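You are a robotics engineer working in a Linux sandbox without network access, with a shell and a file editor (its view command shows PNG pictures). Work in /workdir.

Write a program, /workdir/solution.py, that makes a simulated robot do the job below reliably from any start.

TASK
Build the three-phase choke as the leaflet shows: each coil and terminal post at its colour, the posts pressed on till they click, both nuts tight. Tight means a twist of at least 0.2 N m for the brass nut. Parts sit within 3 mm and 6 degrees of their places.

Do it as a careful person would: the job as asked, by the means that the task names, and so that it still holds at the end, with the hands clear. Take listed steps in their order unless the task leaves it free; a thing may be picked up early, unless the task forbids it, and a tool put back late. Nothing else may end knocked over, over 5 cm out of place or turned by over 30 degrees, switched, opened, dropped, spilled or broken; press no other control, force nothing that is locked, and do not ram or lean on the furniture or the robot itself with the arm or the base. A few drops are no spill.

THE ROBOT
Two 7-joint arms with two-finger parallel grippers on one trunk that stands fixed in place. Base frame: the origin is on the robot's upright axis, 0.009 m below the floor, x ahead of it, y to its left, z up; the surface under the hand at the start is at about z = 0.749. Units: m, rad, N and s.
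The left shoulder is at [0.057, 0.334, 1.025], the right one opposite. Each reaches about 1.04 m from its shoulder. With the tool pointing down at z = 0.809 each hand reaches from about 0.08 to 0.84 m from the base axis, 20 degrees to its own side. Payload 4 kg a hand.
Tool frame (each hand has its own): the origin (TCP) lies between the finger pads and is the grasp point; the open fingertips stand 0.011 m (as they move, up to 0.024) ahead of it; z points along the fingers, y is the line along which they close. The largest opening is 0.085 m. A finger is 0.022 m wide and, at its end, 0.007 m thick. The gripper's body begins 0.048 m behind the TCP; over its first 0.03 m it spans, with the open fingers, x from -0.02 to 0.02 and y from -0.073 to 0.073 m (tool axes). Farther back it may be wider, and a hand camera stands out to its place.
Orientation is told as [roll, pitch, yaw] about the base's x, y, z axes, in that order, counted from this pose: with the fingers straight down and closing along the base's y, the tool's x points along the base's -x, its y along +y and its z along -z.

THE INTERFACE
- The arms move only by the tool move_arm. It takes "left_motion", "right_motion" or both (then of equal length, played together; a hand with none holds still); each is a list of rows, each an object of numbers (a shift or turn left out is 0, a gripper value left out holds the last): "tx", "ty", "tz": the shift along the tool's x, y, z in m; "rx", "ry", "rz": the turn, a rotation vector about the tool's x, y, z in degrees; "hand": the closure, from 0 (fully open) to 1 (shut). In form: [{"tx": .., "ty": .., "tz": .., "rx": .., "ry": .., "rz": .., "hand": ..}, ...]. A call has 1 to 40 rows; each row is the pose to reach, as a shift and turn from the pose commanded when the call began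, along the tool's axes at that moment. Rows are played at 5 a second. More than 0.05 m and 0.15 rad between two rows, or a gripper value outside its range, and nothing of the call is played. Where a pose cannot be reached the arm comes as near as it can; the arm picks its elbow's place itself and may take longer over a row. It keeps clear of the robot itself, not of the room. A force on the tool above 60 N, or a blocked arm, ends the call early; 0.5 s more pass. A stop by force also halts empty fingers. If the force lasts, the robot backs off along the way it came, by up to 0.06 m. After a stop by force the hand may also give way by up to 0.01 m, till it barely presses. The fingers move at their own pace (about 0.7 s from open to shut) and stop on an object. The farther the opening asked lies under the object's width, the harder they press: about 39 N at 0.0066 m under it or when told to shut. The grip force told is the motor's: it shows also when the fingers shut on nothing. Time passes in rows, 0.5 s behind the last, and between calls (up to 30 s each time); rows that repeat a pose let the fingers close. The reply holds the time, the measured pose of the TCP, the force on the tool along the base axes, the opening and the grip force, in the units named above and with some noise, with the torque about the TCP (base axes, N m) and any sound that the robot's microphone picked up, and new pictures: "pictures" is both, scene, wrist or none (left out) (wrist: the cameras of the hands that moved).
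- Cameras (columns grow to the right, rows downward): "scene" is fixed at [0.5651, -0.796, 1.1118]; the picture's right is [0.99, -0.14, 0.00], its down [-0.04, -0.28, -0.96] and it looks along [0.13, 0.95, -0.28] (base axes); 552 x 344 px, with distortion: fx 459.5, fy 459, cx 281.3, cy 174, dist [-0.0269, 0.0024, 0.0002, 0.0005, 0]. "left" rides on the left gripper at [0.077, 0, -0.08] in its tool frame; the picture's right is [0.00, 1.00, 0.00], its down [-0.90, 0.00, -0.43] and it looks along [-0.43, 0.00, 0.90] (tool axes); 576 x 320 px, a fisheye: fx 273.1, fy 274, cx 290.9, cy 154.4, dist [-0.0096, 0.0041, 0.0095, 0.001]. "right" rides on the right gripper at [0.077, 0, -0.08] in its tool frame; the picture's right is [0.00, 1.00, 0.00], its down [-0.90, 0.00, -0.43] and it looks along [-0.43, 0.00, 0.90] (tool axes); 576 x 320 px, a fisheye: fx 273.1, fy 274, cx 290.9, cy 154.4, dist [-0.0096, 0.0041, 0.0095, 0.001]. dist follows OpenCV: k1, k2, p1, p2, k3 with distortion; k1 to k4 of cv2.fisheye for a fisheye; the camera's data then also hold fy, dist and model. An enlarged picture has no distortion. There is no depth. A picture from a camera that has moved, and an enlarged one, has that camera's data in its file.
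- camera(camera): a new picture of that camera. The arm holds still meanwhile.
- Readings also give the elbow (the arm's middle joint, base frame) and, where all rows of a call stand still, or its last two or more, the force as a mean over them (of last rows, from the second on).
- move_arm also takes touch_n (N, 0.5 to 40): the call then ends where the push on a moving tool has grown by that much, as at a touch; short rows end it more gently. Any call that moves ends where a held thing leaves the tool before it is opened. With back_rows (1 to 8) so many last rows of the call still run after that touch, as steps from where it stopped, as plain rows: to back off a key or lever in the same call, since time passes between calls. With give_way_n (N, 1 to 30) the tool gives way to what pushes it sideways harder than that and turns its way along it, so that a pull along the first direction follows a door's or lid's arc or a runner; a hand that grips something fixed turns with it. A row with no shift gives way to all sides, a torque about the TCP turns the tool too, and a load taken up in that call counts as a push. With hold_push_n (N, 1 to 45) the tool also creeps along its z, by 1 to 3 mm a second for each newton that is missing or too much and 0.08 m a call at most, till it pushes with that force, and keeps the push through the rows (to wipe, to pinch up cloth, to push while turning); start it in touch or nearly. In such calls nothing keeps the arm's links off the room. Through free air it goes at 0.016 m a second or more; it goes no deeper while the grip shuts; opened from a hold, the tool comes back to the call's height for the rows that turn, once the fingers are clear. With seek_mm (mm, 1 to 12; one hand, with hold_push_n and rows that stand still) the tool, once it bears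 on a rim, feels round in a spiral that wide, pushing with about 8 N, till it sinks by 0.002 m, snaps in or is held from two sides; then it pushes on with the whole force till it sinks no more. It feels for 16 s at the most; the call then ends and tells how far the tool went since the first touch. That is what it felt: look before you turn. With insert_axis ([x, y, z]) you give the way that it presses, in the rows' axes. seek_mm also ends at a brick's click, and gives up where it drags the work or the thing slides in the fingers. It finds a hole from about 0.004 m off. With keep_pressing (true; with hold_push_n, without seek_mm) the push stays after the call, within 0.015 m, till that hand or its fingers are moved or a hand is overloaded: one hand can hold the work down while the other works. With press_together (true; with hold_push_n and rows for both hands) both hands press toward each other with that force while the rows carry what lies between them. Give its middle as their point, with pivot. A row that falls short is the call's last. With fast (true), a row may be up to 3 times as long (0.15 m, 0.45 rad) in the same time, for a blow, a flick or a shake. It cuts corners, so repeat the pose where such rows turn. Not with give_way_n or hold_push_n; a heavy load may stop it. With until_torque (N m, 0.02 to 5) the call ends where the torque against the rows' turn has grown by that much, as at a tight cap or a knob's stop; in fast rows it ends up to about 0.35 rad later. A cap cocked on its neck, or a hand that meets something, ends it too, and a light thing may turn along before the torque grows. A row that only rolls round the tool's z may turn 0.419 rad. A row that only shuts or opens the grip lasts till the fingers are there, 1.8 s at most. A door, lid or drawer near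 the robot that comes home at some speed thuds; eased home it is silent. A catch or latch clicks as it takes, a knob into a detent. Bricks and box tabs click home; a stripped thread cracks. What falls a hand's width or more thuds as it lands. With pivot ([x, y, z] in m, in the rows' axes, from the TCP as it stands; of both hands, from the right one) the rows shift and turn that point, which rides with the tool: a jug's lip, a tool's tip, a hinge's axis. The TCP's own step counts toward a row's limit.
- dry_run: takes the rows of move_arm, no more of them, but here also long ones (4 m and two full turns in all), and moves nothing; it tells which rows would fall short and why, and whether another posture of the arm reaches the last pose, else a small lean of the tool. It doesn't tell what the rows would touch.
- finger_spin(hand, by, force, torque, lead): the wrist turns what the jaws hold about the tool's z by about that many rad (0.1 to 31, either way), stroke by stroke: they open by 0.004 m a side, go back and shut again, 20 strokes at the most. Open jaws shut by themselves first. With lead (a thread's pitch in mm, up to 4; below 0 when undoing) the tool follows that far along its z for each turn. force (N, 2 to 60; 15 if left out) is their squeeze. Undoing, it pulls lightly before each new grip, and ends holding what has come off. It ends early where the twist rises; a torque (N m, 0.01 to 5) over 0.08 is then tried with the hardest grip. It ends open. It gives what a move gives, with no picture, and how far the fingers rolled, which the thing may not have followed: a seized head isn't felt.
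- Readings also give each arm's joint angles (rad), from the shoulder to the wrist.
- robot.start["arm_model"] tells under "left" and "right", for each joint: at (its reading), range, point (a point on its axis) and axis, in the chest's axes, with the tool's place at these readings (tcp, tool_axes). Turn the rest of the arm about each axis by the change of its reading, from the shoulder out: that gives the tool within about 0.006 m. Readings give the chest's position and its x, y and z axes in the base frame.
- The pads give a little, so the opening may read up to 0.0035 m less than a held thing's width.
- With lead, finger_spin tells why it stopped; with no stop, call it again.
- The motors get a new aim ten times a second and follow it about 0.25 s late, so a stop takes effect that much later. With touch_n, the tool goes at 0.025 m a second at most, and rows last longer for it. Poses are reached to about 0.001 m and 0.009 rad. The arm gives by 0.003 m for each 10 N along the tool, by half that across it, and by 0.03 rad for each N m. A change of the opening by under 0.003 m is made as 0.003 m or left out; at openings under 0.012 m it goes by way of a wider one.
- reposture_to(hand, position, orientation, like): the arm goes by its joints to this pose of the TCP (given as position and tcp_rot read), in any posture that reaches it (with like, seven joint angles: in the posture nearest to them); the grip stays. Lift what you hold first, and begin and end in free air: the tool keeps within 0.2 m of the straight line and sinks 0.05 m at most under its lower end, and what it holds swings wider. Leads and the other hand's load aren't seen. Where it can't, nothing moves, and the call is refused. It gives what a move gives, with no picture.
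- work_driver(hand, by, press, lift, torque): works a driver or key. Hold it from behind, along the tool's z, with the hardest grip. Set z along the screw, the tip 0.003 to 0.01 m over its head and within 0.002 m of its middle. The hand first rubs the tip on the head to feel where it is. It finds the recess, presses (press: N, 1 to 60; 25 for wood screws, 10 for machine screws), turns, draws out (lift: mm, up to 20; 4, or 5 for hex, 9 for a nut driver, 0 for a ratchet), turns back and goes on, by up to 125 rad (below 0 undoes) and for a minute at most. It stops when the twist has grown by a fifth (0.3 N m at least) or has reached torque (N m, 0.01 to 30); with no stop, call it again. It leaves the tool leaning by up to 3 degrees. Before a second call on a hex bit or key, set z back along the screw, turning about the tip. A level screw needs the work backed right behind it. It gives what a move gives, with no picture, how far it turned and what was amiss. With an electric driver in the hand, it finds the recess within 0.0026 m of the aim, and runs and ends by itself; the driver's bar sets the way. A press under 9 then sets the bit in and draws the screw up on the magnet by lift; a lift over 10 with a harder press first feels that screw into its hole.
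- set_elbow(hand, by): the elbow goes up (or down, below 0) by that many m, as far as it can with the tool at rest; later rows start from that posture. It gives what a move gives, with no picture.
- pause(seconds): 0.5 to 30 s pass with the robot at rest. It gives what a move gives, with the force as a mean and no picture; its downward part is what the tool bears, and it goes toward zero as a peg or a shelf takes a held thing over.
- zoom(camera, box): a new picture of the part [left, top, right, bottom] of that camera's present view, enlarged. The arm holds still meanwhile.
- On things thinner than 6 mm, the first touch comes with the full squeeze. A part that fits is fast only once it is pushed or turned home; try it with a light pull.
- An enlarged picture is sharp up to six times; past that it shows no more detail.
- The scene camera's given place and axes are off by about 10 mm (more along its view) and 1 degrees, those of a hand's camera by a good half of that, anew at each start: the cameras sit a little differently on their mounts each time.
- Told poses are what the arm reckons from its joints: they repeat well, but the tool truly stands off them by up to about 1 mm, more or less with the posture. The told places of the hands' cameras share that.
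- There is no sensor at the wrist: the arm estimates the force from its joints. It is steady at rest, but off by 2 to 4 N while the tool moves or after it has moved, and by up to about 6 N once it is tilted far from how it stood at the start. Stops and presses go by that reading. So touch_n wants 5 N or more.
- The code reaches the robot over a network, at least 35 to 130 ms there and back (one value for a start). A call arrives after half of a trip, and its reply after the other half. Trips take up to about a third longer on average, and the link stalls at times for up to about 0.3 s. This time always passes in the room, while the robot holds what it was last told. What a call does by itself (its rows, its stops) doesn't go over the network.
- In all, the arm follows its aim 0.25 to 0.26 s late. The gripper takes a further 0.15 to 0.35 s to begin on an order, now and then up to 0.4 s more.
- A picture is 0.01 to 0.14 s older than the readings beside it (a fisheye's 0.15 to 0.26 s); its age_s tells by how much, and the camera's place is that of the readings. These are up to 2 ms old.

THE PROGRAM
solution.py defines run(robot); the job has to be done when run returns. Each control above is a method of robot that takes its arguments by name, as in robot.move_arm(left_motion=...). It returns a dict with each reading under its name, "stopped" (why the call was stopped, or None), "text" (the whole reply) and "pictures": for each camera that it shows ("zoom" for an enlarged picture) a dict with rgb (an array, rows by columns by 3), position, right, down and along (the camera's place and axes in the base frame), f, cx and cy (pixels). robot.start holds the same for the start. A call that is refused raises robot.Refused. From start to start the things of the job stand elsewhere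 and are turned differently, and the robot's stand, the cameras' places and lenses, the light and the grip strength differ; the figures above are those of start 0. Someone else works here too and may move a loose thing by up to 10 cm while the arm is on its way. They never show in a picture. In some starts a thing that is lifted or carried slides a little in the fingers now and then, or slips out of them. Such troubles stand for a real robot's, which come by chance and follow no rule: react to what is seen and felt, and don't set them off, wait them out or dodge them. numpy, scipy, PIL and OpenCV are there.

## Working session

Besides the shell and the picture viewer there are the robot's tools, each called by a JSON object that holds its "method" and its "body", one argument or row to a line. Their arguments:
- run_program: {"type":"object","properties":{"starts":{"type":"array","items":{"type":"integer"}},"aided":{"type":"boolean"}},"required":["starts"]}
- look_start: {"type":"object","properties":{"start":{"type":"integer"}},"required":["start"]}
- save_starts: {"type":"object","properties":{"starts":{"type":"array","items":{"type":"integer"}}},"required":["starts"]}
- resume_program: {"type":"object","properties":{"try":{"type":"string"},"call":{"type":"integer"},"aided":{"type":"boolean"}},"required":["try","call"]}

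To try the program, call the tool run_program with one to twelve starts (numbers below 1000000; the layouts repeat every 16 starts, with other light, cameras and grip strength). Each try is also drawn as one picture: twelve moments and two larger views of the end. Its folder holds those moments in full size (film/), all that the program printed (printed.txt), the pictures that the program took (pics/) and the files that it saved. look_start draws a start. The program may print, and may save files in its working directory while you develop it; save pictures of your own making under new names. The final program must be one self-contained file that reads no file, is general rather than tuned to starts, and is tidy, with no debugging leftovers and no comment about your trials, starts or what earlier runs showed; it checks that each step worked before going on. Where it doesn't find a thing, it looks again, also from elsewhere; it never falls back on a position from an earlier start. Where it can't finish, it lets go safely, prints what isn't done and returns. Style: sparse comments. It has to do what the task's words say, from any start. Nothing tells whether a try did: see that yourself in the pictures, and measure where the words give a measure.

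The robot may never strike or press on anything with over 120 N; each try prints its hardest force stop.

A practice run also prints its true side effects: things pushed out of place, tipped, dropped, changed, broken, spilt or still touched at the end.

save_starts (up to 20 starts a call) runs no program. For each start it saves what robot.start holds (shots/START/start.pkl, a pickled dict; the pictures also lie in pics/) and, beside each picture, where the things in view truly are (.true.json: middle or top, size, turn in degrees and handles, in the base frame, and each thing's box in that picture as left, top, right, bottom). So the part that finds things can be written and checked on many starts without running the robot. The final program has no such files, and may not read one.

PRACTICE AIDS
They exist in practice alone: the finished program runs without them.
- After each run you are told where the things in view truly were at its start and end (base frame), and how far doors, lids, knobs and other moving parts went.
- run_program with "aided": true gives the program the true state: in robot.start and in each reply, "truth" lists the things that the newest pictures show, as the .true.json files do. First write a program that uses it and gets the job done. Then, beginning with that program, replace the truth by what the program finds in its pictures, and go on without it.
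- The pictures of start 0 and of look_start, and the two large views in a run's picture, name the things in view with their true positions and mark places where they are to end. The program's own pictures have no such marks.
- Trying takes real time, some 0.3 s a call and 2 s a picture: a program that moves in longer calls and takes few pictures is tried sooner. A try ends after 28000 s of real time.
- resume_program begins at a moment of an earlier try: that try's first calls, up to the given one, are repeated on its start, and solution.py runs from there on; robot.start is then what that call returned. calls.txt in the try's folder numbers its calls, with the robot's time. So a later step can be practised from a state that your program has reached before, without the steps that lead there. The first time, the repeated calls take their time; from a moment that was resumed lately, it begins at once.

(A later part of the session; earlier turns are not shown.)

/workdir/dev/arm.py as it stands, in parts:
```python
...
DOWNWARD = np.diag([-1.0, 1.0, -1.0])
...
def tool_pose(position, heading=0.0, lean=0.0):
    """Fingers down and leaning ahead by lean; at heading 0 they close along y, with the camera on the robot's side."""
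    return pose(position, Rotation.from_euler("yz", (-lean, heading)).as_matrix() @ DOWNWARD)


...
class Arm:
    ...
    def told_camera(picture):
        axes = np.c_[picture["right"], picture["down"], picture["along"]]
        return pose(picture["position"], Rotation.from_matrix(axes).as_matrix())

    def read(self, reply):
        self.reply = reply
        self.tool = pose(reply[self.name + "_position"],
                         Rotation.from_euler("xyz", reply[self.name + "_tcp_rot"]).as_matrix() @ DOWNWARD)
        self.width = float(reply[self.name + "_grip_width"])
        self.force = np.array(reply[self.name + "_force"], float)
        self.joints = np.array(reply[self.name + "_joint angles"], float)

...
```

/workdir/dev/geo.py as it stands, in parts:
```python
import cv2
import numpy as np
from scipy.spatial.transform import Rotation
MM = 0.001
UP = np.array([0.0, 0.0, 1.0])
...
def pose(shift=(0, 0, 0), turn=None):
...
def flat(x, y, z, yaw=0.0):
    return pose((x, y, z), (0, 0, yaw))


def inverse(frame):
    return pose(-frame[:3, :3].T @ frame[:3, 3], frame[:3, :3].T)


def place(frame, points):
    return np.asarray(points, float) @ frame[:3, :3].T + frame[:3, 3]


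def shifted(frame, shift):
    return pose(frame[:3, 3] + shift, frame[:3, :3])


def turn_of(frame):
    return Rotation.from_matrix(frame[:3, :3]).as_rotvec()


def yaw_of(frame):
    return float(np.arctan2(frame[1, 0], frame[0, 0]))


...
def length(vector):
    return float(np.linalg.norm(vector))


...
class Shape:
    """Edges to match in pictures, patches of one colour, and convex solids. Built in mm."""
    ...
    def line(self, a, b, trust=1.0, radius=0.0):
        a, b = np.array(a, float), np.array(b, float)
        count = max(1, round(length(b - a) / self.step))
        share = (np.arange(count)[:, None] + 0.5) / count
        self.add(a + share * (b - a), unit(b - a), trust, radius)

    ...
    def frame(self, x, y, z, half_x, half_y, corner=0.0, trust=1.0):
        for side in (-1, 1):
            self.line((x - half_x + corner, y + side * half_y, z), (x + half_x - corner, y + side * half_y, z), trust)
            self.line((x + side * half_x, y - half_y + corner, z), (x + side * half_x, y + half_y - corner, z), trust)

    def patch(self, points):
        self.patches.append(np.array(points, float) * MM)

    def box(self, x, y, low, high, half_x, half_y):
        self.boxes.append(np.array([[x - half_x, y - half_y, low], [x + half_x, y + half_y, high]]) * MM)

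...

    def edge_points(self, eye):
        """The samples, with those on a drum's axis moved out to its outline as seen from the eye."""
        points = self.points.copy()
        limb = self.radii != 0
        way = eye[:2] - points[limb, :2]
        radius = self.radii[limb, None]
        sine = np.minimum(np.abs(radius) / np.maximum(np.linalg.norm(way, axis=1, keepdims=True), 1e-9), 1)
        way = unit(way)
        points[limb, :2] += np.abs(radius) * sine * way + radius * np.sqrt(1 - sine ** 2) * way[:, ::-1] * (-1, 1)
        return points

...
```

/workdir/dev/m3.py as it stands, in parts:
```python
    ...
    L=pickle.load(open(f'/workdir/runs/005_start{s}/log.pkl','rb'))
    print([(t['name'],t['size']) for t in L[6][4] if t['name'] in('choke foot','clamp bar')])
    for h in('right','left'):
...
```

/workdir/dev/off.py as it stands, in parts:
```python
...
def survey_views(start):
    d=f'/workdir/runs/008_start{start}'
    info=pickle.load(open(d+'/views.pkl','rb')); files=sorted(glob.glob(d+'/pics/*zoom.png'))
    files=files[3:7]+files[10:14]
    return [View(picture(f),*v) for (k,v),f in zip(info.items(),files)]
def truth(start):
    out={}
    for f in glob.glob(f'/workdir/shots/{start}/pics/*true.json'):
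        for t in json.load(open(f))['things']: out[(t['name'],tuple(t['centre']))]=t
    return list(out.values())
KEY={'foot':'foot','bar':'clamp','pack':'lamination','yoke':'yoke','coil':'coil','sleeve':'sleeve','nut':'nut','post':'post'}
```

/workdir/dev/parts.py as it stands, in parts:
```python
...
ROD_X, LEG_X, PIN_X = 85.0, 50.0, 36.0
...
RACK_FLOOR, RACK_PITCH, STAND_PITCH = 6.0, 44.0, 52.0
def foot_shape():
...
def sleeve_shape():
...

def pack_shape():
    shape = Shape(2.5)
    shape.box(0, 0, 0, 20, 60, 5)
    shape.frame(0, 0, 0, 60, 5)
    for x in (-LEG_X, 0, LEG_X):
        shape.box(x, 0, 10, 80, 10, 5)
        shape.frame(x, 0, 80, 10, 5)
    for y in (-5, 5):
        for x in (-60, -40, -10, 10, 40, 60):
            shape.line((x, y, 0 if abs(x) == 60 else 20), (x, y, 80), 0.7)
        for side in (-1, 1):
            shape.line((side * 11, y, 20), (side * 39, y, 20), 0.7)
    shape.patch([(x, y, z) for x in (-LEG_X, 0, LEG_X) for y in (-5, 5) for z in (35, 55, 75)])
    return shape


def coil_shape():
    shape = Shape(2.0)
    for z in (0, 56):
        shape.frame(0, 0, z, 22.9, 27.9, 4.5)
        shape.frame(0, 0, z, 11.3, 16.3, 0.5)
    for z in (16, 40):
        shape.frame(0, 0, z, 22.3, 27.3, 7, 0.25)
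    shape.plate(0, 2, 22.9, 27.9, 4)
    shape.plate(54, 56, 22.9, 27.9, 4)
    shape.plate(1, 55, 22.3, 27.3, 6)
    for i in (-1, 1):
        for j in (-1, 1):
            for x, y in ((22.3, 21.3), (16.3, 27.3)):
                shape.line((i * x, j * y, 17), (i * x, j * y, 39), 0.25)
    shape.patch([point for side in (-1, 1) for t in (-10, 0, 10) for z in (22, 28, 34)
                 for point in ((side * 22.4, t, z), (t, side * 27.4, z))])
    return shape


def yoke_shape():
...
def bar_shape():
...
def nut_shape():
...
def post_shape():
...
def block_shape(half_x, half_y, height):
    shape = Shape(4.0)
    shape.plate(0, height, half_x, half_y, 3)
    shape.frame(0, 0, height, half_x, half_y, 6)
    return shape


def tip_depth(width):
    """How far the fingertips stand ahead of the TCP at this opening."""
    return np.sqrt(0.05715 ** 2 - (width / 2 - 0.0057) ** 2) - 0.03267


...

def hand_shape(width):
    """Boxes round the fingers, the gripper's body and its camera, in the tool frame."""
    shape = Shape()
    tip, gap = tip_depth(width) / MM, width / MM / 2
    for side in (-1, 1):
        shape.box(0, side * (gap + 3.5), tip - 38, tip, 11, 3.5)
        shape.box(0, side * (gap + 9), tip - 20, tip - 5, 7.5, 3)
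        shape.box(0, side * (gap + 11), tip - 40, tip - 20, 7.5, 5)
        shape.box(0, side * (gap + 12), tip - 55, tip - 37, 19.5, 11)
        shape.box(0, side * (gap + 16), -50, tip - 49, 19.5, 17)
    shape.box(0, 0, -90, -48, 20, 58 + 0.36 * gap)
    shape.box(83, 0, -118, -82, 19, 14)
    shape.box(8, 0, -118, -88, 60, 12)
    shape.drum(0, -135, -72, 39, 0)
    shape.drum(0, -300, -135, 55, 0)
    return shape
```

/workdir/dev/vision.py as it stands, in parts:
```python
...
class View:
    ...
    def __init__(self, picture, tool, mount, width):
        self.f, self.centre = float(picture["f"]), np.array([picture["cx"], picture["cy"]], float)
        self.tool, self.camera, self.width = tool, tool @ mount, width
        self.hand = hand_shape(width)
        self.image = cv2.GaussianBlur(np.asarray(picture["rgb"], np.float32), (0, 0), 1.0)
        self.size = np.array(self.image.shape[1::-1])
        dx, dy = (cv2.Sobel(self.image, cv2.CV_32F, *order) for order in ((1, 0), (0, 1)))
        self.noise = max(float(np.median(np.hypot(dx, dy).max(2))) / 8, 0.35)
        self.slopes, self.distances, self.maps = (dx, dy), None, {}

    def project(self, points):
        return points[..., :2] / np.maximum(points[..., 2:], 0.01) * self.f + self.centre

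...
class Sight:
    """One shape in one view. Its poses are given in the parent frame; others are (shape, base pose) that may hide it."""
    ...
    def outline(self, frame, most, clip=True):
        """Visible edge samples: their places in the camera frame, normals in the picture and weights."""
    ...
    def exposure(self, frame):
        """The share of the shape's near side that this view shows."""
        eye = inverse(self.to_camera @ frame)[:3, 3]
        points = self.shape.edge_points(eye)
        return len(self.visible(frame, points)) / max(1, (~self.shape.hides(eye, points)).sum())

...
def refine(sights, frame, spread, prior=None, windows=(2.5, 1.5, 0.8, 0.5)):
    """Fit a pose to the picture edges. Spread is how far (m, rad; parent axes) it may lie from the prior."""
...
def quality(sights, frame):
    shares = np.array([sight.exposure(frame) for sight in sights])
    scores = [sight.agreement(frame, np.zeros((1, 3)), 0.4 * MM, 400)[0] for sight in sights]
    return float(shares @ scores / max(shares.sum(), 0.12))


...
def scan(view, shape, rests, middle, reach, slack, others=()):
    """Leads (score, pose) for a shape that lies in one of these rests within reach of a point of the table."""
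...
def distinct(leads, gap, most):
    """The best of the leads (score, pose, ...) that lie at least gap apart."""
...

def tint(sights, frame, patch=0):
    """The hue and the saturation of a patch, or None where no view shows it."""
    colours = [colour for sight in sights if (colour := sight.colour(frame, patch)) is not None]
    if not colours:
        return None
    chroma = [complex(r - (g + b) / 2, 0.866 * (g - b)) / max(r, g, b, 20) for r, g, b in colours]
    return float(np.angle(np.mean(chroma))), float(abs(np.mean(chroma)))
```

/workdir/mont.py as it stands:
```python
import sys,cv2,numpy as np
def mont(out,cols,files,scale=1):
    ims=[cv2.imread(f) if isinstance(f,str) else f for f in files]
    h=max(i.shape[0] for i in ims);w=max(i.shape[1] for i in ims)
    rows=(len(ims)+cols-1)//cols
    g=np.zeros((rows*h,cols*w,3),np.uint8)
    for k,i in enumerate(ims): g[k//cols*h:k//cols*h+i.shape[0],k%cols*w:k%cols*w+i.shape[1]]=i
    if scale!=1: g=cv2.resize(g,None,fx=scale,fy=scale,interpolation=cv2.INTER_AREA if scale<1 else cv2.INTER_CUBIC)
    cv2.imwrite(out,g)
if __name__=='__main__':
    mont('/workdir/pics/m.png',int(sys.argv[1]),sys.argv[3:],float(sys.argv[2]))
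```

View /workdir/pics/m.png

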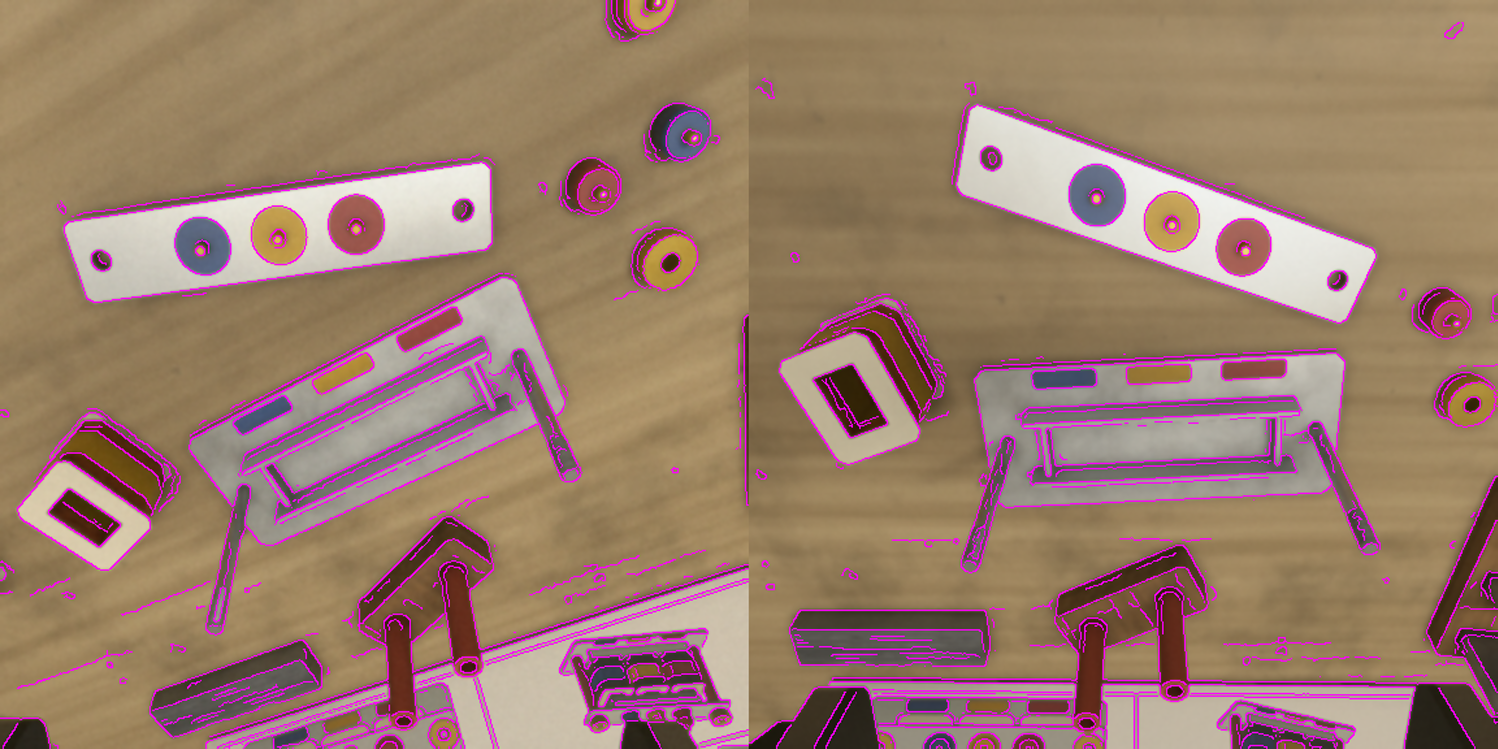

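```bash
cd /workdir && python3 - <<'E'
s=open('dev/parts.py').read()
s=s.replace('''def hand_shape(width):
    """Boxes round the fingers, the gripper's body and its camera, in the tool frame."""''','''def hand_shape(width, camera=False):
    """Boxes round the fingers and the gripper's body, in the tool frame."""''')
s=s.replace("    shape.box(83, 0, -118, -82, 19, 14)\n","    if camera:\n        shape.box(83, 0, -118, -80, 19, 14)\n")
s=s.replace("shape.box(8, 0, -118, -88, 60, 12)","shape.box(0, 0, -118, -88, 53, 12)")
open('dev/parts.py','w').write(s)
E
OMP_NUM_THREADS=1 python3 /tmp/s1.py 0 1 2 3 > /tmp/a.txt & OMP_NUM_THREADS=1 python3 /tmp/s1.py 7 10 13 > /tmp/b.txt; wait; cat /tmp/a.txt /tmp/b.txt
```

```text
start 0
 foot 6.9+0.9s  | 0.58/0.71 n2 [-1  0 -2] h0.1 s0.42 | 0.40/0.61 n4 XX[0.76 0.  ] h0.2 s0.33
 bar 4.8+0.6s  | 0.49/0.95 n6 [ 1  1 -2] h-2.5 s0.29 | 0.37/0.69 n5 XX[ 0.64 -0.05] h0.8 s0.07
 pack 3.1+0.3s  | 0.67/0.71 n1 [1 1 0] h0.6 s0.24 | 0.66/0.69 n1 [ 1  1 -1] h0.7 s0.35 | 0.64/0.73 n1 [ 1  1 -1] h0.6 s0.32 | 0.40/0.60 n2 XX[ 0.73 -0.25] h0.5 s0.28
 yoke 1.4+0.2s  | 0.62/0.75 n3 [-4  1  0] h0.7 s0.18 | 0.48/0.71 n1 XX[0.81 0.26] h0.5 s0.38
 coil 2.1+0.3s  | 0.86/0.83 n1 [-2  1 -2] h-2.6 s0.11 | 0.78/0.82 n2 [-2  2  0] h0.3 s0.50 | 0.72/0.85 n3 [-3  1  1] h0.7 s0.69 | 0.44/0.66 n1 XX[ 0.77 -0.26] h0.7 s0.20
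 sleeve 0.5+0.2s  | 0.66/0.79 n3 [ 1  1 -4] h0.2 s0.64 | 0.64/0.78 n2 [ 1  1 -4] h0.3 s0.62 | 0.36/0.54 n1 XX[ 0.77 -0.25] h0.7 s0.19
 nut 0.2+0.3s  | 0.90/0.95 n2 [1 1 0] h0.8 s0.59 | 0.69/0.92 n5 [1 2 1] h0.8 s0.59 | 0.47/0.88 n5 XX[0.64 0.02] h0.1 s0.50
 post 0.2+0.3s  | 0.71/0.92 n5 [1 2 0] h2.8 s0.09 | 0.63/0.76 n1 XX[0.59 0.44] h0.6 s0.68 | 0.50/0.91 n6 [-2  0 -1] h0.2 s0.51 | 0.49/0.89 n5 [-1 -1  0] h0.7 s0.53
start 1
 foot 6.8+1.3s  | 0.79/0.75 n6 [0 1 0] h0.1 s0.51 | 0.51/0.56 n3 XX[ 0.9  -0.08] h0.7 s0.09
 bar 5.0+0.5s  | 0.84/0.87 n6 [ 0 -1 -1] h-2.4 s0.35 | 0.57/0.67 n6 XX[0.57 0.03] h0.8 s0.54
 pack 3.3+0.4s  | 0.64/0.69 n3 [-2 -2  0] h0.7 s0.25 | 0.60/0.67 n2 [-2 -1  1] h0.6 s0.22 | 0.52/0.69 n2 [-1 -2 -1] h0.5 s0.21 | 0.47/0.60 n2 XX[0.89 0.23] h0.6 s0.20
 yoke 1.4+0.3s  | 0.86/0.72 n3 [-1  1  1] h0.7 s0.10 | 0.41/0.76 n5 XX[ 0.59 -0.04] h0.6 s0.17
 coil 2.2+0.4s  | 0.86/0.88 n1 [ 0  0 -1] h0.2 s0.61 | 0.83/0.79 n2 [-1  1 -1] h-2.3 s0.24 | 0.77/0.82 n5 [-1  0  0] h0.7 s0.63 | 0.57/0.65 n2 XX[ 0.72 -0.27] h0.4 s0.34
 sleeve 0.5+0.2s  | 0.76/0.84 n2 [-2  0  2] h0.2 s0.60 | 0.73/0.78 n3 [-2  0  1] h0.2 s0.61 | 0.34/0.58 n2 XX[ 0.71 -0.25] h0.7 s0.15
 nut 0.2+0.3s  | 0.88/0.93 n3 [-1  0  1] h0.8 s0.55 | 0.80/0.91 n6 [-1 -1  1] h0.8 s0.51 | 0.74/0.94 n5 XX[ 0.58 -0.01] h0.8 s0.54
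 post 0.2+0.3s  | 0.86/0.94 n3 [0 0 0] h-2.7 s0.14 | 0.83/0.92 n3 [0 0 0] h0.2 s0.44 | 0.77/0.91 n5 [-1 -1  0] h0.7 s0.50 | 0.55/0.68 n1 XX[0.55 0.44] h0.6 s0.65
start 2
 foot 6.6+1.3s  | 0.66/0.75 n6 [1 0 1] h0.1 s0.45 | 0.45/0.54 n3 XX[ 0.85 -0.14] h0.7 s0.12
 bar 4.8+0.4s  | 0.84/0.90 n3 [ 1 -1  0] h-2.4 s0.29 | 0.54/0.65 n3 XX[0.49 0.04] h0.7 s0.50
 pack 3.3+0.4s  | 0.82/0.68 n1 XX[ 0.85 -0.24] h0.7 s0.12 | 0.81/0.69 n1 XX[ 0.9  -0.24] h0.6 s0.14 | 0.64/0.70 n2 XX[ 0.88 -0.24] h0.7 s0.12 | 0.63/0.75 n3 [ 0 -1  0] h0.6 s0.27
 yoke 1.3+0.2s  | 0.70/0.72 n4 [-3  0  3] h0.7 s0.17 | 0.56/0.80 n6 XX[ 0.59 -0.01] h0.9 s0.04
 coil 2.1+0.4s  | 0.76/0.82 n3 [-1  0  0] h0.3 s0.53 | 0.72/0.81 n3 [-1 -1  1] h0.7 s0.64 | 0.57/0.83 n5 [-3  0  2] h-2.3 s0.18 | 0.45/0.67 n3 XX[ 0.42 -0.16] h0.7 s0.21
 sleeve 0.4+0.2s  | 0.68/0.91 n4 [ 0 -1  0] h0.2 s0.62 | 0.68/0.78 n3 [ 1 -1 -1] h0.2 s0.62 | 0.51/0.55 n1 XX[ 0.92 -0.24] h0.6 s0.13
 nut 0.2+0.2s  | 0.87/0.92 n3 [ 1 -1  0] h0.9 s0.43 | 0.86/0.92 n5 [ 1 -1  0] h0.8 s0.45 | 0.77/0.88 n2 XX[0.49 0.01] h0.7 s0.50
 post 0.2+0.3s  | 0.85/0.87 n3 [ 1 -1 -1] h0.7 s0.54 | 0.84/0.90 n2 [ 1  0 -1] h-2.4 s0.07 | 0.76/0.90 n6 [ 1 -1  0] h0.1 s0.47 | 0.33/0.60 n3 XX[0.48 0.15] h0.8 s0.36
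start 3
 foot 6.6+1.4s  | 0.79/0.65 n6 [1 0 0] h0.1 s0.52 | 0.47/0.58 n6 XX[0.65 0.01] h0.2 s0.40
 bar 4.8+0.5s  | 0.84/0.84 n4 [0 1 1] h-2.4 s0.25 | 0.59/0.68 n4 XX[ 0.55 -0.08] h0.6 s0.10
 pack 3.2+0.4s  | 0.68/0.71 n2 [-3  0  2] h0.5 s0.35 | 0.61/0.74 n3 [-2  0  1] h0.5 s0.34 | 0.55/0.79 n2 [-2  0  1] h0.5 s0.34 | 0.46/0.62 n1 XX[ 0.92 -0.36] h0.6 s0.18
 yoke 1.4+0.2s  | 0.90/0.73 n2 [0 1 0] h0.5 s0.23 | 0.58/0.72 n2 XX[0.74 0.28] h0.5 s0.39
 coil 2.2+0.5s  | 0.78/0.79 n3 [0 1 0] h0.6 s0.58 | 0.78/0.83 n3 [0 0 0] h0.3 s0.56 | 0.76/0.80 n4 [0 1 0] h0.1 s0.14 | 0.42/0.59 n3 XX[ 0.46 -0.19] h0.5 s0.36
 sleeve 0.4+0.2s  | 0.73/0.78 n2 [0 0 1] h0.2 s0.66 | 0.72/0.81 n2 [-1  0  1] h0.2 s0.67 | 0.31/0.53 n1 XX[0.72 0.25] h0.5 s0.46
 nut 0.2+0.2s  | 0.85/0.90 n4 [-1  0  2] h0.7 s0.47 | 0.85/0.90 n6 [ 0 -1  1] h0.7 s0.51 | 0.77/0.77 n1 XX[ 0.85 -0.31] h0.7 s0.55
 post 0.2+0.3s  | 0.86/0.93 n3 [0 0 0] h-2.7 s0.06 | 0.83/0.90 n4 [0 0 1] h0.7 s0.55 | 0.81/0.90 n3 [0 0 0] h0.2 s0.51 | 0.60/0.68 n1 XX[0.56 0.41] h0.5 s0.67
start 7
 foot 6.9+1.4s  | 0.76/0.74 n6 [1 0 2] h0.1 s0.47 | 0.41/0.61 n6 XX[0.61 0.02] h0.8 s0.05
 bar 5.0+0.4s  | 0.88/0.88 n3 [2 0 1] h-2.5 s0.29 | 0.55/0.61 n3 XX[ 0.47 -0.05] h0.9 s0.04
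 pack 3.4+0.5s  | 0.64/0.76 n4 [ 1 -1  2] h0.6 s0.29 | 0.59/0.76 n3 [ 0 -1  1] h0.7 s0.25 | 0.57/0.81 n4 [ 0 -1  1] h0.6 s0.25 | 0.44/0.66 n5 XX[0.64 0.2 ] h0.6 s0.39
 yoke 1.4+0.3s  | 0.72/0.71 n5 [0 0 2] h0.8 s0.12 | 0.53/0.82 n6 XX[ 0.61 -0.  ] h0.9 s0.06
 coil 2.3+0.5s  | 0.84/0.85 n2 [0 2 1] h-2.3 s0.17 | 0.83/0.75 n1 [0 0 1] h0.3 s0.55 | 0.66/0.81 n6 [0 1 1] h0.7 s0.65 | 0.46/0.61 n3 XX[0.65 0.23] h0.6 s0.43
 sleeve 0.5+0.2s  | 0.77/0.81 n2 [-2  0  4] h0.2 s0.63 | 0.71/0.74 n2 [-2  0  3] h0.2 s0.63 | 0.62/0.81 n1 XX[0.39 0.23] h-2.4 s0.17
 nut 0.2+0.2s  | 0.93/0.93 n2 [ 1 -1  2] h0.8 s0.59 | 0.88/0.90 n5 [ 1 -1  1] h0.8 s0.49 | 0.84/0.88 n2 XX[ 0.47 -0.02] h0.7 s0.52
 post 0.2+0.3s  | 0.86/0.95 n1 [ 2 -1  1] h-2.4 s0.17 | 0.85/0.92 n3 [ 1 -1  1] h0.3 s0.48 | 0.84/0.84 n3 [ 1 -1  2] h0.7 s0.56 | 0.36/0.60 n3 XX[ 0.47 -0.05] h-2.5 s0.29
start 10
 foot 6.9+1.4s  | 0.69/0.78 n6 [0 0 0] h0.1 s0.44 | 0.43/0.54 n3 XX[ 0.89 -0.06] h0.7 s0.08
 bar 5.2+0.5s  | 0.75/0.88 n6 [ 0 -1  1] h-2.4 s0.31 | 0.52/0.63 n4 XX[0.55 0.05] h0.8 s0.50
 pack 3.5+0.4s  | 0.74/0.67 n1 XX[0.89 0.26] h0.8 s0.07 | 0.73/0.67 n1 XX[0.87 0.26] h0.8 s0.07 | 0.71/0.75 n2 [ 0 -1  1] h0.7 s0.22 | 0.60/0.71 n1 [ 1  0 -1] h0.6 s0.20
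 yoke 1.5+0.3s  | 0.74/0.82 n3 [ 3 -2 -4] h0.7 s0.13 | 0.45/0.73 n4 XX[0.55 0.05] h1.7 s0.01
 coil 2.4+0.4s  | 0.81/0.83 n2 [-2  0 -1] h-2.3 s0.05 | 0.67/0.82 n3 [0 1 0] h0.3 s0.48 | 0.67/0.82 n6 [0 1 0] h0.7 s0.53 | 0.31/0.60 n3 XX[0.87 0.15] h0.4 s0.37
 sleeve 0.5+0.2s  | 0.70/0.77 n2 XX[0.76 0.03] h0.2 s0.60 | 0.56/0.81 n1 XX[0.41 0.24] h-2.8 s0.03 | 0.55/0.77 n3 [ 1 -1  0] h0.2 s0.61
 nut 0.2+0.3s  | 0.92/0.92 n1 [ 0 -1  3] h0.8 s0.55 | 0.84/0.92 n3 [ 1 -1  0] h0.8 s0.55 | 0.73/0.84 n5 XX[0.55 0.01] h0.8 s0.47
 post 0.2+0.3s  | 0.87/0.92 n1 [1 0 0] h-2.4 s0.22 | 0.81/0.93 n3 [ 0 -1  0] h0.1 s0.39 | 0.81/0.92 n3 [0 0 0] h0.7 s0.41 | 0.41/0.59 n1 XX[0.57 0.29] h0.8 s0.53
start 13
 foot 6.6+1.4s  | 0.80/0.69 n6 [0 0 1] h0.1 s0.55 | 0.49/0.55 n3 XX[ 0.95 -0.06]
 bar 4.9+0.6s  | 0.83/0.92 n6 [ 0  0 -1] h-2.4 s0.30 | 0.59/0.67 n5 XX[0.6  0.06] h0.7 s0.58
 pack 3.3+0.4s  | 0.70/0.68 n2 [-1 -1  0] h0.6 s0.36 | 0.64/0.73 n1 [ 0  0 -1] h0.5 s0.35 | 0.53/0.75 n2 [ 0  0 -1] h0.5 s0.36 | 0.51/0.60 n1 XX[ 0.36 -0.33] h0.5 s0.36
 yoke 1.4+0.3s  | 0.86/0.78 n3 [ 0 -1  0] h0.5 s0.20 | 0.61/0.72 n6 XX[0.68 0.08] h0.5 s0.13
 coil 2.2+0.5s  | 0.76/0.81 n3 [ 0 -1 -1] h-2.3 s0.20 | 0.76/0.81 n4 [ 0  0 -1] h0.6 s0.61 | 0.75/0.83 n3 [ 0  0 -1] h0.3 s0.60 | 0.45/0.59 n2 XX[0.72 0.28] h0.5 s0.41
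 sleeve 0.4+0.2s  | 0.72/0.81 n3 [0 0 0] h0.2 s0.67 | 0.72/0.86 n3 [ 1 -1  0] h0.2 s0.65 | 0.30/0.63 n3 XX[0.82 0.13] h0.4 s0.44
 nut 0.2+0.3s  | 0.88/0.93 n3 [0 0 0] h0.7 s0.45 | 0.85/0.93 n4 [ 0 -1  0] h0.7 s0.57 | 0.72/0.88 n5 XX[0.61 0.02] h0.7 s0.58
 post 0.2+0.3s  | 0.90/0.93 n1 [-1  0  1] h-0.4 s0.06 | 0.83/0.90 n3 [ 0  0 -1] h0.3 s0.49 | 0.77/0.86 n3 [1 0 0] h0.6 s0.55 | 0.37/0.60 n3 XX[0.6  0.27] h0.7 s0.44
```

```bash
cd /workdir && python3 - <<'E'
s=open('dev/geo.py').read()
s=s.replace('''    def edge_points(self, eye):''','''    def hulls(self):
        """Each solid's corners."""
        angle = np.arange(12) * np.pi / 6
        return ([np.array(list(product(*box.T))) for box in self.boxes]
                + [np.vstack([np.c_[x + radius * np.cos(angle), radius * np.sin(angle), 0 * angle + z] for z in (low, high)])
                   for x, low, high, radius in self.drums])

    @cached_property
    def skin(self):
        """Points all over the solids' faces."""
        points = []
        for low, high in self.boxes:
            grid = np.array(list(product(*(np.linspace(a, b, int((b - a) / 0.008) + 2) for a, b in zip(low, high)))))
            points.append(grid[(np.isclose(grid, low) | np.isclose(grid, high)).any(1)])
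        for x, low, high, radius in self.drums:
            for angle in np.linspace(0, 2 * np.pi, max(8, int(radius / 0.002)), endpoint=False):
                points.append([(x + radius * np.cos(angle), radius * np.sin(angle), z)
                               for z in np.linspace(low, high, int((high - low) / 0.012) + 2)])
        return np.vstack(points)

    def edge_points(self, eye):''')
s=s.replace("import cv2\n","from functools import cached_property, lru_cache\nfrom itertools import permutations, product\n\nimport cv2\n",1)
open('dev/geo.py','w').write(s)

s=open('dev/parts.py').read()
a=s.index('def pack_shape'); b=s.index('def coil_shape')
s=s[:a]+'''def pack_shape(half=5.0):
    shape = Shape(2.5)
    shape.box(0, 0, 0, 20, 60, half)
    shape.frame(0, 0, 0, 60, half)
    for x in (-LEG_X, 0, LEG_X):
        shape.box(x, 0, 10, 80, 10, half)
        shape.frame(x, 0, 80, 10, half)
    for y in (-half, half):
        for x in (-60, -40, -10, 10, 40, 60):
            shape.line((x, y, 0 if abs(x) == 60 else 20), (x, y, 80), 0.7)
        for side in (-1, 1):
            shape.line((side * 11, y, 20), (side * 39, y, 20), 0.7)
    shape.patch([(x, y, z) for x in (-LEG_X, 0, LEG_X) for y in (-half, half) for z in (35, 55, 75)])
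    return shape


'''+s[b:]
s=s.replace("def hand_shape(width, camera=False):","@lru_cache(None)\ndef hand_shape(width, camera=False):")
open('dev/parts.py','w').write(s)

s=open('dev/vision.py').read()
s=s.replace("self.hand = hand_shape(width)","self.hand = hand_shape(round(width, 3))")
a=s.index('def tint(')
s=s[:a]+'''def tint(sights, frame, patch=0):
    """A patch's chroma as a complex number, and its brightness against the picture's. None where no view shows it."""
    chroma, brightness = [], []
    for sight in sights:
        colour = sight.colour(frame, patch)
        if colour is not None:
            red, green, blue = colour
            chroma.append(complex(red - (green + blue) / 2, 0.866 * (green - blue)) / max(*colour, 20))
            brightness.append(colour.max() / np.median(sight.view.image[::8, ::8].max(2)))
    return (np.mean(chroma), min(brightness)) if chroma else None
'''
open('dev/vision.py','w').write(s)
E
cat > dev/world.py <<'E'
from arm import *

# ---------------------------------------------------------------- what lies where

CHROMAS = {"red": 0.52 * np.exp(0.2j), "yellow": 0.54 * np.exp(0.72j), "blue": 0.18 * np.exp(-2.4j)}
LEANS = tuple(np.arange(-9, 10) / 10)
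QUARTER = np.pi / 2


class Grasp:
    """A tool pose in a part's frame. The pads reach down to low (mm) and, if edge is given, no farther ahead than it."""

    def __init__(self, width, low, heading, lean, middle=0.0, edge=None, cost=0.0):
        corner = 11 * (np.cos(lean) + abs(np.sin(lean)))
        ahead = max(middle - low - corner, 0) * np.tan(lean) if edge is None else edge - corner
        self.width, self.cost = width * MM, cost + abs(lean) + 0.3 * max(-lean, 0)
        self.frame = (flat(0, 0, 0, heading) @ tool_pose((ahead * MM, 0, (low + corner) * MM), 0, lean)
                      @ pose((0, 0, 0.011 - tip_depth(self.width))))


def grasps(width, low, headings=(0.0,), leans=LEANS, **options):
    return [Grasp(width, low, heading, lean, **options) for heading in headings for lean in leans]


class Kind:
    """A sort of part. It looks the same in so many turns about its upright; falls are the other ways it can lie."""

    def __init__(self, name, shape, turns, holds, falls=(), looks=None):
        self.name, self.shape, self.looks, self.round = name, shape, looks, turns > 2
        self.turns = [flat(0, 0, 0, 2 * np.pi * k / turns) for k in range(turns)]
        self.grasps = sorted(holds, key=lambda grasp: grasp.cost)
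        self.falls = [shifted(pose(turn=turn), -UP * place(pose(turn=turn), shape.skin)[:, 2].min()) for turn in falls]


FOOT = Kind("foot", foot_shape(), 1, grasps(38.4, 8, (0, np.pi)), looks="marked")
BAR = Kind("clamp bar", bar_shape(), 1, grasps(38, 1.8, (0, np.pi)), looks="marked")
YOKE = Kind("yoke", yoke_shape(), 2, grasps(30, 2.5), looks="dark")
COIL = Kind("coil", coil_shape(), 2, grasps(56, 22, middle=46) + grasps(46, 22, (QUARTER,), middle=46, cost=0.5),
            [(QUARTER, 0, 0), (0, QUARTER, 0)], "coloured")
PACK = Kind("pack", pack_shape(), 2, grasps(20, 50, (QUARTER,), LEANS[9:], edge=4.0), [(QUARTER, 0, 0)], "dark")
SLEEVE = Kind("sleeve", sleeve_shape(), 24, grasps(15, 68, middle=84), [(0, QUARTER, 0)], "red")
NUT = Kind("nut", nut_shape(), 24, grasps(25.3, 3), [(0, QUARTER, 0), (0, np.pi, 0)], "yellow")
POST = Kind("post", post_shape(), 24, grasps(20, 3), [(0, QUARTER, 0)], "coloured")
CORE = Kind("core", pack_shape(15.0), 2, [])
KIT = ((FOOT, 1), (BAR, 1), (COIL, 3), (SLEEVE, 2), (PACK, 3), (YOKE, 1), (POST, 3), (NUT, 2))


def colour_name(chroma):
    return min(CHROMAS, key=lambda name: abs(CHROMAS[name] - chroma))


class Part:
    """Colours are those of its patches. Once it is built in, seat is its pose on the foot."""

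    def __init__(self, kind, frame, colours, score):
        self.kind, self.frame, self.colours, self.score, self.seat = kind, frame, colours, score, None

    def __str__(self):
        return f"{self.colours[0]} {self.kind.name}" if self.kind.looks == "coloured" else self.kind.name

    def skin(self):
        return place(self.frame, self.kind.shape.skin)


class Relief:
    """The height of all that stands on the table, each thing widened by a margin."""

    CORNER, SIZE = np.array([0.0, -0.8]), (1200, 1600)

    def __init__(self, solids, table, margin):
        self.heights = np.full(self.SIZE, table, np.float32)
        hulls = [place(frame, hull) for shape, frame in solids for hull in shape.hulls()]
        angle = np.arange(12) * np.pi / 6
        disc = margin * np.c_[np.cos(angle), np.sin(angle)]
        for hull in sorted(hulls, key=lambda hull: hull[:, 2].max()):
            cells = np.round((hull[:, None, :2] + disc - self.CORNER).reshape(-1, 2)[:, ::-1] / MM).astype(np.int32)
            cv2.fillConvexPoly(self.heights, cv2.convexHull(cells), float(hull[:, 2].max()))

    def rise(self, points):
        """How far these points would have to be raised to lie above everything."""
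        i, j = np.clip(np.round((points[:, :2] - self.CORNER) / MM).astype(int), 0, np.subtract(self.SIZE, 1)).T
        return float((self.heights[i, j] - points[:, 2]).max())


class Bench:
    def __init__(self):
        self.table, self.parts, self.holders = 0.74, [], {}

    def of(self, kind):
        return [part for part in self.parts if part.kind is kind]

    @property
    def foot(self):
        return self.of(FOOT)[0]

    def solids(self, *ignored):
        for part in self.parts:
            if part.seat is not None:
                part.frame = self.foot.frame @ part.seat
        return ([(part.kind.shape, part.frame) for part in self.parts if part not in ignored]
                + list(self.holders.values()))

    def relief(self, margin, *ignored):
        return Relief(self.solids(*ignored), self.table, margin)

    def sights(self, views, shape, frame, *ignored, parent=None):
        spot = (frame if parent is None else parent @ frame)[:3, 3]
        others = [solid for solid in self.solids(*ignored) if length(solid[1][:3, 3] - spot) < 0.22]
        sights = [Sight(view, shape, parent, others) for view in views]
        return [sight for sight in sights if sight.exposure(frame) > 0.03]

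    def appraise(self, kind, views, frame, ignored):
        """The part that the views show at this pose, or None if its colours or its place rule it out."""
        sights = [sight for sight in self.sights(views, kind.shape, frame, *ignored) if sight.exposure(frame) > 0.3]
        tints = [tint(sights, frame, patch) for patch in range(len(kind.shape.patches))]
        if None in tints:
            return None
        colours = [colour_name(chroma) for chroma, _ in tints]
        plausible = {"marked": len(set(colours)) == 3, "dark": tints[0][1] < 0.85 and abs(tints[0][0]) < 0.45,
                     "coloured": True}.get(kind.looks, colours == [kind.looks])
        if not plausible:
            return None
        frame = refine(sights, frame, self.leeway(kind, frame), None, (2.5, 1.5, 1.0))
        each = [quality([sight], refine([sight], frame, (0.002, 0.002, 1e-5, 1e-5, 1e-5, 0.002), None, (2.0, 1.0)))
                for sight in sights]
        return Part(kind, frame, colours, np.average(each, weights=[sight.exposure(frame) for sight in sights]))

    def leeway(self, kind, frame):
        """How freely a fit may move a part that rests on the table."""
        height = 0.0004 if self.of(FOOT) else 0.02
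        return 0.02, 0.02, height, 0.002, 0.002, 1e-5 if kind.round and abs(frame[2, 2]) > 0.7 else 0.2

    def candidates(self, kind, views, middle, reach, ignored=(), fallen=False):
        """All that looks like this kind of part within reach of a point of the table, the likeliest first."""
        ways = [pose((0, 0, RACK_FLOOR * MM))] if kind in (PACK, SLEEVE) else []
        ways += [np.eye(4)] * (fallen or not ways) + kind.falls * fallen
        relief, found = self.relief(0, *ignored), []
        for way in ways:
            radius = np.linalg.norm(place(way, kind.shape.skin)[:, :2], axis=1).max()
            slack = float(np.clip(radius / 14, 0.0015, 0.004))
            upright = abs(way[2, 2]) > 0.7
            span = np.pi if upright else 2 * np.pi
            count = 1 if kind.round and upright else int(span * radius / slack / 2)
            rests = [flat(0, 0, 0, span * k / count) @ way for k in range(count)]
            leads = [(*lead, view) for view in views
                     for lead in scan(view, kind.shape, rests, np.r_[middle[:2], self.table], reach, slack)]
            for _, frame, view in distinct(leads, 0.008, 14):
                for turn in ((0, np.pi) if kind is FOOT else (0,)):
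                    fit = refine([Sight(view, kind.shape)], frame @ flat(0, 0, 0, turn), self.leeway(kind, frame), None,
                                 (1.5 * slack / MM, slack / MM, 2.0, 1.5))
                    centre = place(fit, kind.shape.skin).mean(0)
                    if relief.rise(np.array([[*centre[:2], self.table]])) < (0.03 if kind in self.holders else 0.002):
                        found.append(self.appraise(kind, views, fit, ignored))
        return sorted((part for part in found if part and part.score > 0.42), key=lambda part: -part.score)

    def take_stock(self, views):
        """Find the whole kit in these views. Gives the names of what is missing."""
        self.parts, self.holders, missing = [], {}, []
        for kind, count in KIT:
            for part in self.candidates(kind, views, (0.65, 0.0), (0.35, 0.45)):
                note("candidate", part, round(part.score, 2), part.frame[:3, 3], round(np.degrees(yaw_of(part.frame))))  #dbg
                twins = self.of(kind)
                taken = any(length((part.frame - twin.frame)[:3, 3]) < 0.018
                            or (kind.looks == "coloured" and twin.colours == part.colours) for twin in twins)
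                if len(twins) < count and not taken:
                    self.parts.append(part)
            if len(self.of(kind)) < count:
                missing.append(kind.name)
            elif kind is FOOT:
                self.table = self.foot.frame[2, 3]
            elif kind in (PACK, SLEEVE):
                self.add_holder(kind)
        return missing

    def add_holder(self, kind):
        spots = np.array([part.frame[:2, 3] for part in self.of(kind)])
        if kind is PACK:
            shape, yaw = block_shape(70, 62.4, 20), yaw_of(self.of(kind)[0].frame)
        else:
            shape, yaw = block_shape(45, 18, 23.7), np.arctan2(*(spots[1] - spots[0])[::-1])
        self.holders[kind] = shape, flat(*spots.mean(0), self.table, yaw)
E
cat > dev/dbg.py <<'E'
import time as _time
np.set_printoptions(precision=4, suppress=True, linewidth=200)
_LOG = {"file": None, "n": 0, "clock": 0, "calls": 0}
def note(*a):
    if _LOG["file"] is None: _LOG["file"] = open("log.txt", "w")
    print(f"[{_LOG['calls']} {_LOG['clock']:.0f}s]", *a, file=_LOG["file"], flush=True)
def mm(frame):
    return f"{np.round(frame[:3,3]*1e3,1)} {np.round(turn_of(frame)*1e3).astype(int)}"
def show(name, sights, frame):
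    for k, s in enumerate(sights):
        im = np.clip(s.view.image[..., ::-1], 0, 255).astype(np.uint8).copy()
        for p in s.view.project(s.outline(frame, 2000)[0]): cv2.circle(im, (int(round(p[0])), int(round(p[1]))), 1, (0, 255, 0), -1)
        cv2.imwrite(f"f{_LOG['calls']:04d}_{name.replace(' ','_')}{k}.jpg", im)
class Spy:
    def __init__(self, robot): self._r = robot; self.start = robot.start; self.Refused = robot.Refused
    def __getattr__(self, name):
        f = getattr(self._r, name)
        def call(**kw):
            _LOG["calls"] += 1
            r = f(**kw)
            _LOG["clock"] = r.get("clock", _LOG["clock"]) or _LOG["clock"]
            if r.get("truth"): _LOG["truth"] = r["truth"]
            odd = {k: v for k, v in r.items() if k not in self.start and "allow a turn" not in k and k not in ("truth",)}
            if r.get("stopped") or odd: note("   ", name, str(r.get("stopped"))[:90], odd or "")
            return r
        return call
E
cat > /tmp/s2.py <<'E'
import sys,time; sys.path.insert(0,'/workdir/dev')
from off import *
import world; from world import *
for st in map(int,sys.argv[1:]):
    C=[]; world.note=lambda *a:C.append(a[1])
    views=survey_views(st); T=truth(st); b=Bench(); t=time.time(); miss=b.take_stock(views)
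    o=f'start {st} {time.time()-t:.0f}s {miss} {b.foot.colours} {b.of(BAR)[0].colours}\n'
    for kind,n in KIT:
        o+=' '+kind.name+':'
        for p in b.of(kind):
            x=min((x for x in T if KEY[kind.name.split()[-1]] in x['name']),key=lambda x:length(x['centre'][:2]-p.frame[:2,3]))
            e=length(x['centre'][:2]-p.frame[:2,3])*1e3
            o+=f' {p.score:.2f}({e:.0f})'+('' if kind.looks!='coloured' or p.colours[0] in x['name'] else 'COLOUR')
        r=[p.score for p in C if p.kind is kind and all(length((p.frame-q.frame)[:3,3])>.005 for q in b.of(kind))]
        if r: o+=f' /{max(r):.2f}'
    print(o)
E
OMP_NUM_THREADS=1 python3 /tmp/s2.py 0 1 2 3 > /tmp/a.txt & OMP_NUM_THREADS=1 python3 /tmp/s2.py 5 7 10 13 > /tmp/b.txt; wait; cat /tmp/a.txt /tmp/b.txt
```

```text
start 0 24s [] ['red', 'yellow', 'blue'] ['blue', 'yellow', 'red']
 foot: 0.65(1) clamp bar: 0.78(2) coil: 0.85(2) 0.79(2) 0.74(3) /0.51 sleeve: 0.67(1) 0.65(1) /0.43 pack: 0.66(2) 0.66(2) 0.64(2) yoke: 0.64(4) post: 0.76(2) 0.65(2) 0.63(271)COLOUR /0.61 nut: 0.90(1) 0.75(2) /0.44
start 1 26s [] ['red', 'yellow', 'blue'] ['blue', 'yellow', 'red']
 foot: 0.84(1) /0.50 clamp bar: 0.92(1) /0.63 coil: 0.86(0) 0.84(1) 0.80(1) /0.57 sleeve: 0.77(1) 0.75(2) /0.44 pack: 0.68(2) 0.61(2) 0.54(2) /0.44 yoke: 0.90(1) post: 0.88(0) 0.85(0) 0.82(1) /0.55 nut: 0.91(1) 0.89(1)
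start 2 25s [] ['red', 'yellow', 'blue'] ['blue', 'yellow', 'red']
 foot: 0.83(1) clamp bar: 0.90(2) /0.58 coil: 0.82(1) 0.80(1) 0.72(2) /0.52 sleeve: 0.72(1) 0.72(1) pack: 0.62(1) 0.60(2) 0.58(1) yoke: 0.75(2) post: 0.86(1) 0.86(1) 0.82(1) nut: 0.90(1) 0.88(2)
start 3 25s [] ['red', 'yellow', 'blue'] ['blue', 'yellow', 'red']
 foot: 0.86(1) clamp bar: 0.90(1) /0.59 coil: 0.80(0) 0.78(0) 0.78(1) /0.47 sleeve: 0.74(0) 0.73(1) pack: 0.63(2) 0.57(1) 0.43(5) yoke: 0.91(1) post: 0.89(0) 0.84(0) 0.82(0) /0.60 nut: 0.91(1) 0.90(1) /0.76
start 5 26s [] ['red', 'yellow', 'blue'] ['blue', 'yellow', 'red']
 foot: 0.85(0) /0.57 clamp bar: 0.89(2) /0.57 coil: 0.83(1) 0.83(1) 0.81(1) /0.57 sleeve: 0.76(1) 0.74(0) pack: 0.60(2) 0.51(2) 0.43(67) yoke: 0.89(0) post: 0.87(2) 0.75(1) 0.67(1) /0.64 nut: 0.90(1) 0.85(2)
start 7 26s [] ['red', 'yellow', 'blue'] ['blue', 'yellow', 'red']
 foot: 0.84(1) /0.48 clamp bar: 0.91(1) /0.55 coil: 0.85(1) 0.83(0) 0.79(1) /0.49 sleeve: 0.78(2) 0.73(2) pack: 0.66(1) 0.60(1) 0.59(1) /0.46 yoke: 0.92(1) post: 0.86(2) 0.85(1) 0.85(1) /0.46 nut: 0.92(2) 0.89(1)
start 10 26s [] ['red', 'yellow', 'blue'] ['blue', 'yellow', 'red']
 foot: 0.84(0) /0.53 clamp bar: 0.89(1) /0.60 coil: 0.82(1) 0.78(1) 0.76(1) /0.46 sleeve: 0.74(2) 0.73(2) pack: 0.72(1) 0.60(1) 0.56(1) yoke: 0.75(3) post: 0.87(1) 0.86(1) 0.85(0) nut: 0.92(2) 0.89(1)
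start 13 26s [] ['red', 'yellow', 'blue'] ['blue', 'yellow', 'red']
 foot: 0.84(0) /0.59 clamp bar: 0.89(0) /0.63 coil: 0.81(0) 0.78(0) 0.77(0) /0.45 sleeve: 0.75(0) 0.75(1) pack: 0.70(1) 0.64(1) 0.53(1) yoke: 0.90(1) /0.59 post: 0.90(1) 0.87(0) 0.82(1) nut: 0.91(0) 0.89(1)
```

```bash
cd /workdir && cat > /tmp/d.py <<'E'
import sys,time; sys.path.insert(0,'/workdir/dev')
from off import *
from world import *
np.set_printoptions(precision=2,suppress=True)
for st in (0,2,10):
  views=survey_views(st); T={t['name']:t for t in truth(st)}
  S=pickle.load(open(f'shots/{st}/start.pkl','rb'))
  for v,n in((views[0],'left'),(views[4],'right')):
    tool=pose(S[n+'_position'],Rotation.from_euler('xyz',S[n+'_tcp_rot']).as_matrix()@DOWNWARD)
    E=inverse(inverse(tool)@Arm.told_camera(S['pictures'][n]))@inverse(v.tool)@v.camera
    print(st,n,E[:3,3]*1e3,turn_of(E)*1e3)
  for name,k in(('choke foot',FOOT),('clamp bar',BAR)):
    t=T[name]; F=flat(*t['centre'][:2],t['foot_top_z'][0],np.radians(t['yaw']))
    for i,v in enumerate(views):
        s=Sight(v,k.shape)
        if s.exposure(F)<.8: continue
        g=refine([s],F,(.02,.02,.02,.02,.02,.1),None,(5,4,2.5,1.5,1,.8))
        print('  ',name,i,round(quality([s],g),2),(g-F)[:3,3]*1e3,turn_of(g@inverse(F))*1e3)
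E
python3 /tmp/d.py
```

```text
0 left [ 3.08 -0.75 -3.02] [ 5.84  1.01 -5.37]
0 right [-0.95  1.52 -8.7 ] [-3.52  6.05  4.33]
   choke foot 2 0.86 [-1.65 -0.94  0.52] [-3.4   3.51 -4.05]
   choke foot 6 0.88 [1.4  0.21 1.86] [ 1.   -3.02 -6.84]
   clamp bar 2 0.92 [-0.78 -1.87  0.92] [-2.46  3.33 -2.71]
   clamp bar 3 0.88 [-1.45 -1.66 -0.7 ] [-0.82  2.61 -2.81]
   clamp bar 6 0.94 [ 2.1  -0.37  1.48] [ 1.18  3.02 -5.66]
   clamp bar 7 0.89 [ 2.08 -0.04  1.35] [ 0.78 -3.16 -4.98]
2 left [-3.2   2.37  2.79] [ 1.68 -0.75 -5.69]
2 right [-2.32 -0.45  4.3 ] [ 2.46 -1.88 -8.23]
   choke foot 2 0.8 [-0.59  0.68  1.57] [2.79 2.61 6.24]
   choke foot 3 0.84 [-0.79  0.73 -2.01] [2.79 5.58 6.46]
   choke foot 6 0.88 [ 1.09  0.35 -0.36] [ 2.96 -1.03 11.28]
   choke foot 7 0.87 [ 0.26  1.31 -0.57] [1.19 2.46 9.2 ]
   clamp bar 3 0.9 [-1.66  1.05 -0.83] [ 4.67 -0.21  0.96]
   clamp bar 7 0.91 [-0.71  1.18 -0.29] [1.88 4.72 4.27]
10 left [-2.   -1.19 -3.07] [ 6.57 -6.78  4.47]
10 right [-0.75  0.72 -9.11] [ 1.08 -4.37 -1.23]
   choke foot 2 0.87 [-1.05  0.39  0.24] [ 1.31  1.78 -1.27]
   choke foot 3 0.83 [-2.07 -0.09 -0.35] [ 1.42  2.73 -3.8 ]
   choke foot 6 0.88 [ 0.35 -0.87  1.92] [ 0.36 -1.74 -5.7 ]
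   choke foot 7 0.85 [-0.59 -0.71  1.17] [ 0.03  0.82 -5.89]
   clamp bar 3 0.89 [-1.64  0.63  0.16] [ 4.05 -2.55 -1.57]
   clamp bar 7 0.89 [-0.19  0.23  1.26] [-0.28 -1.64 -4.29]
```

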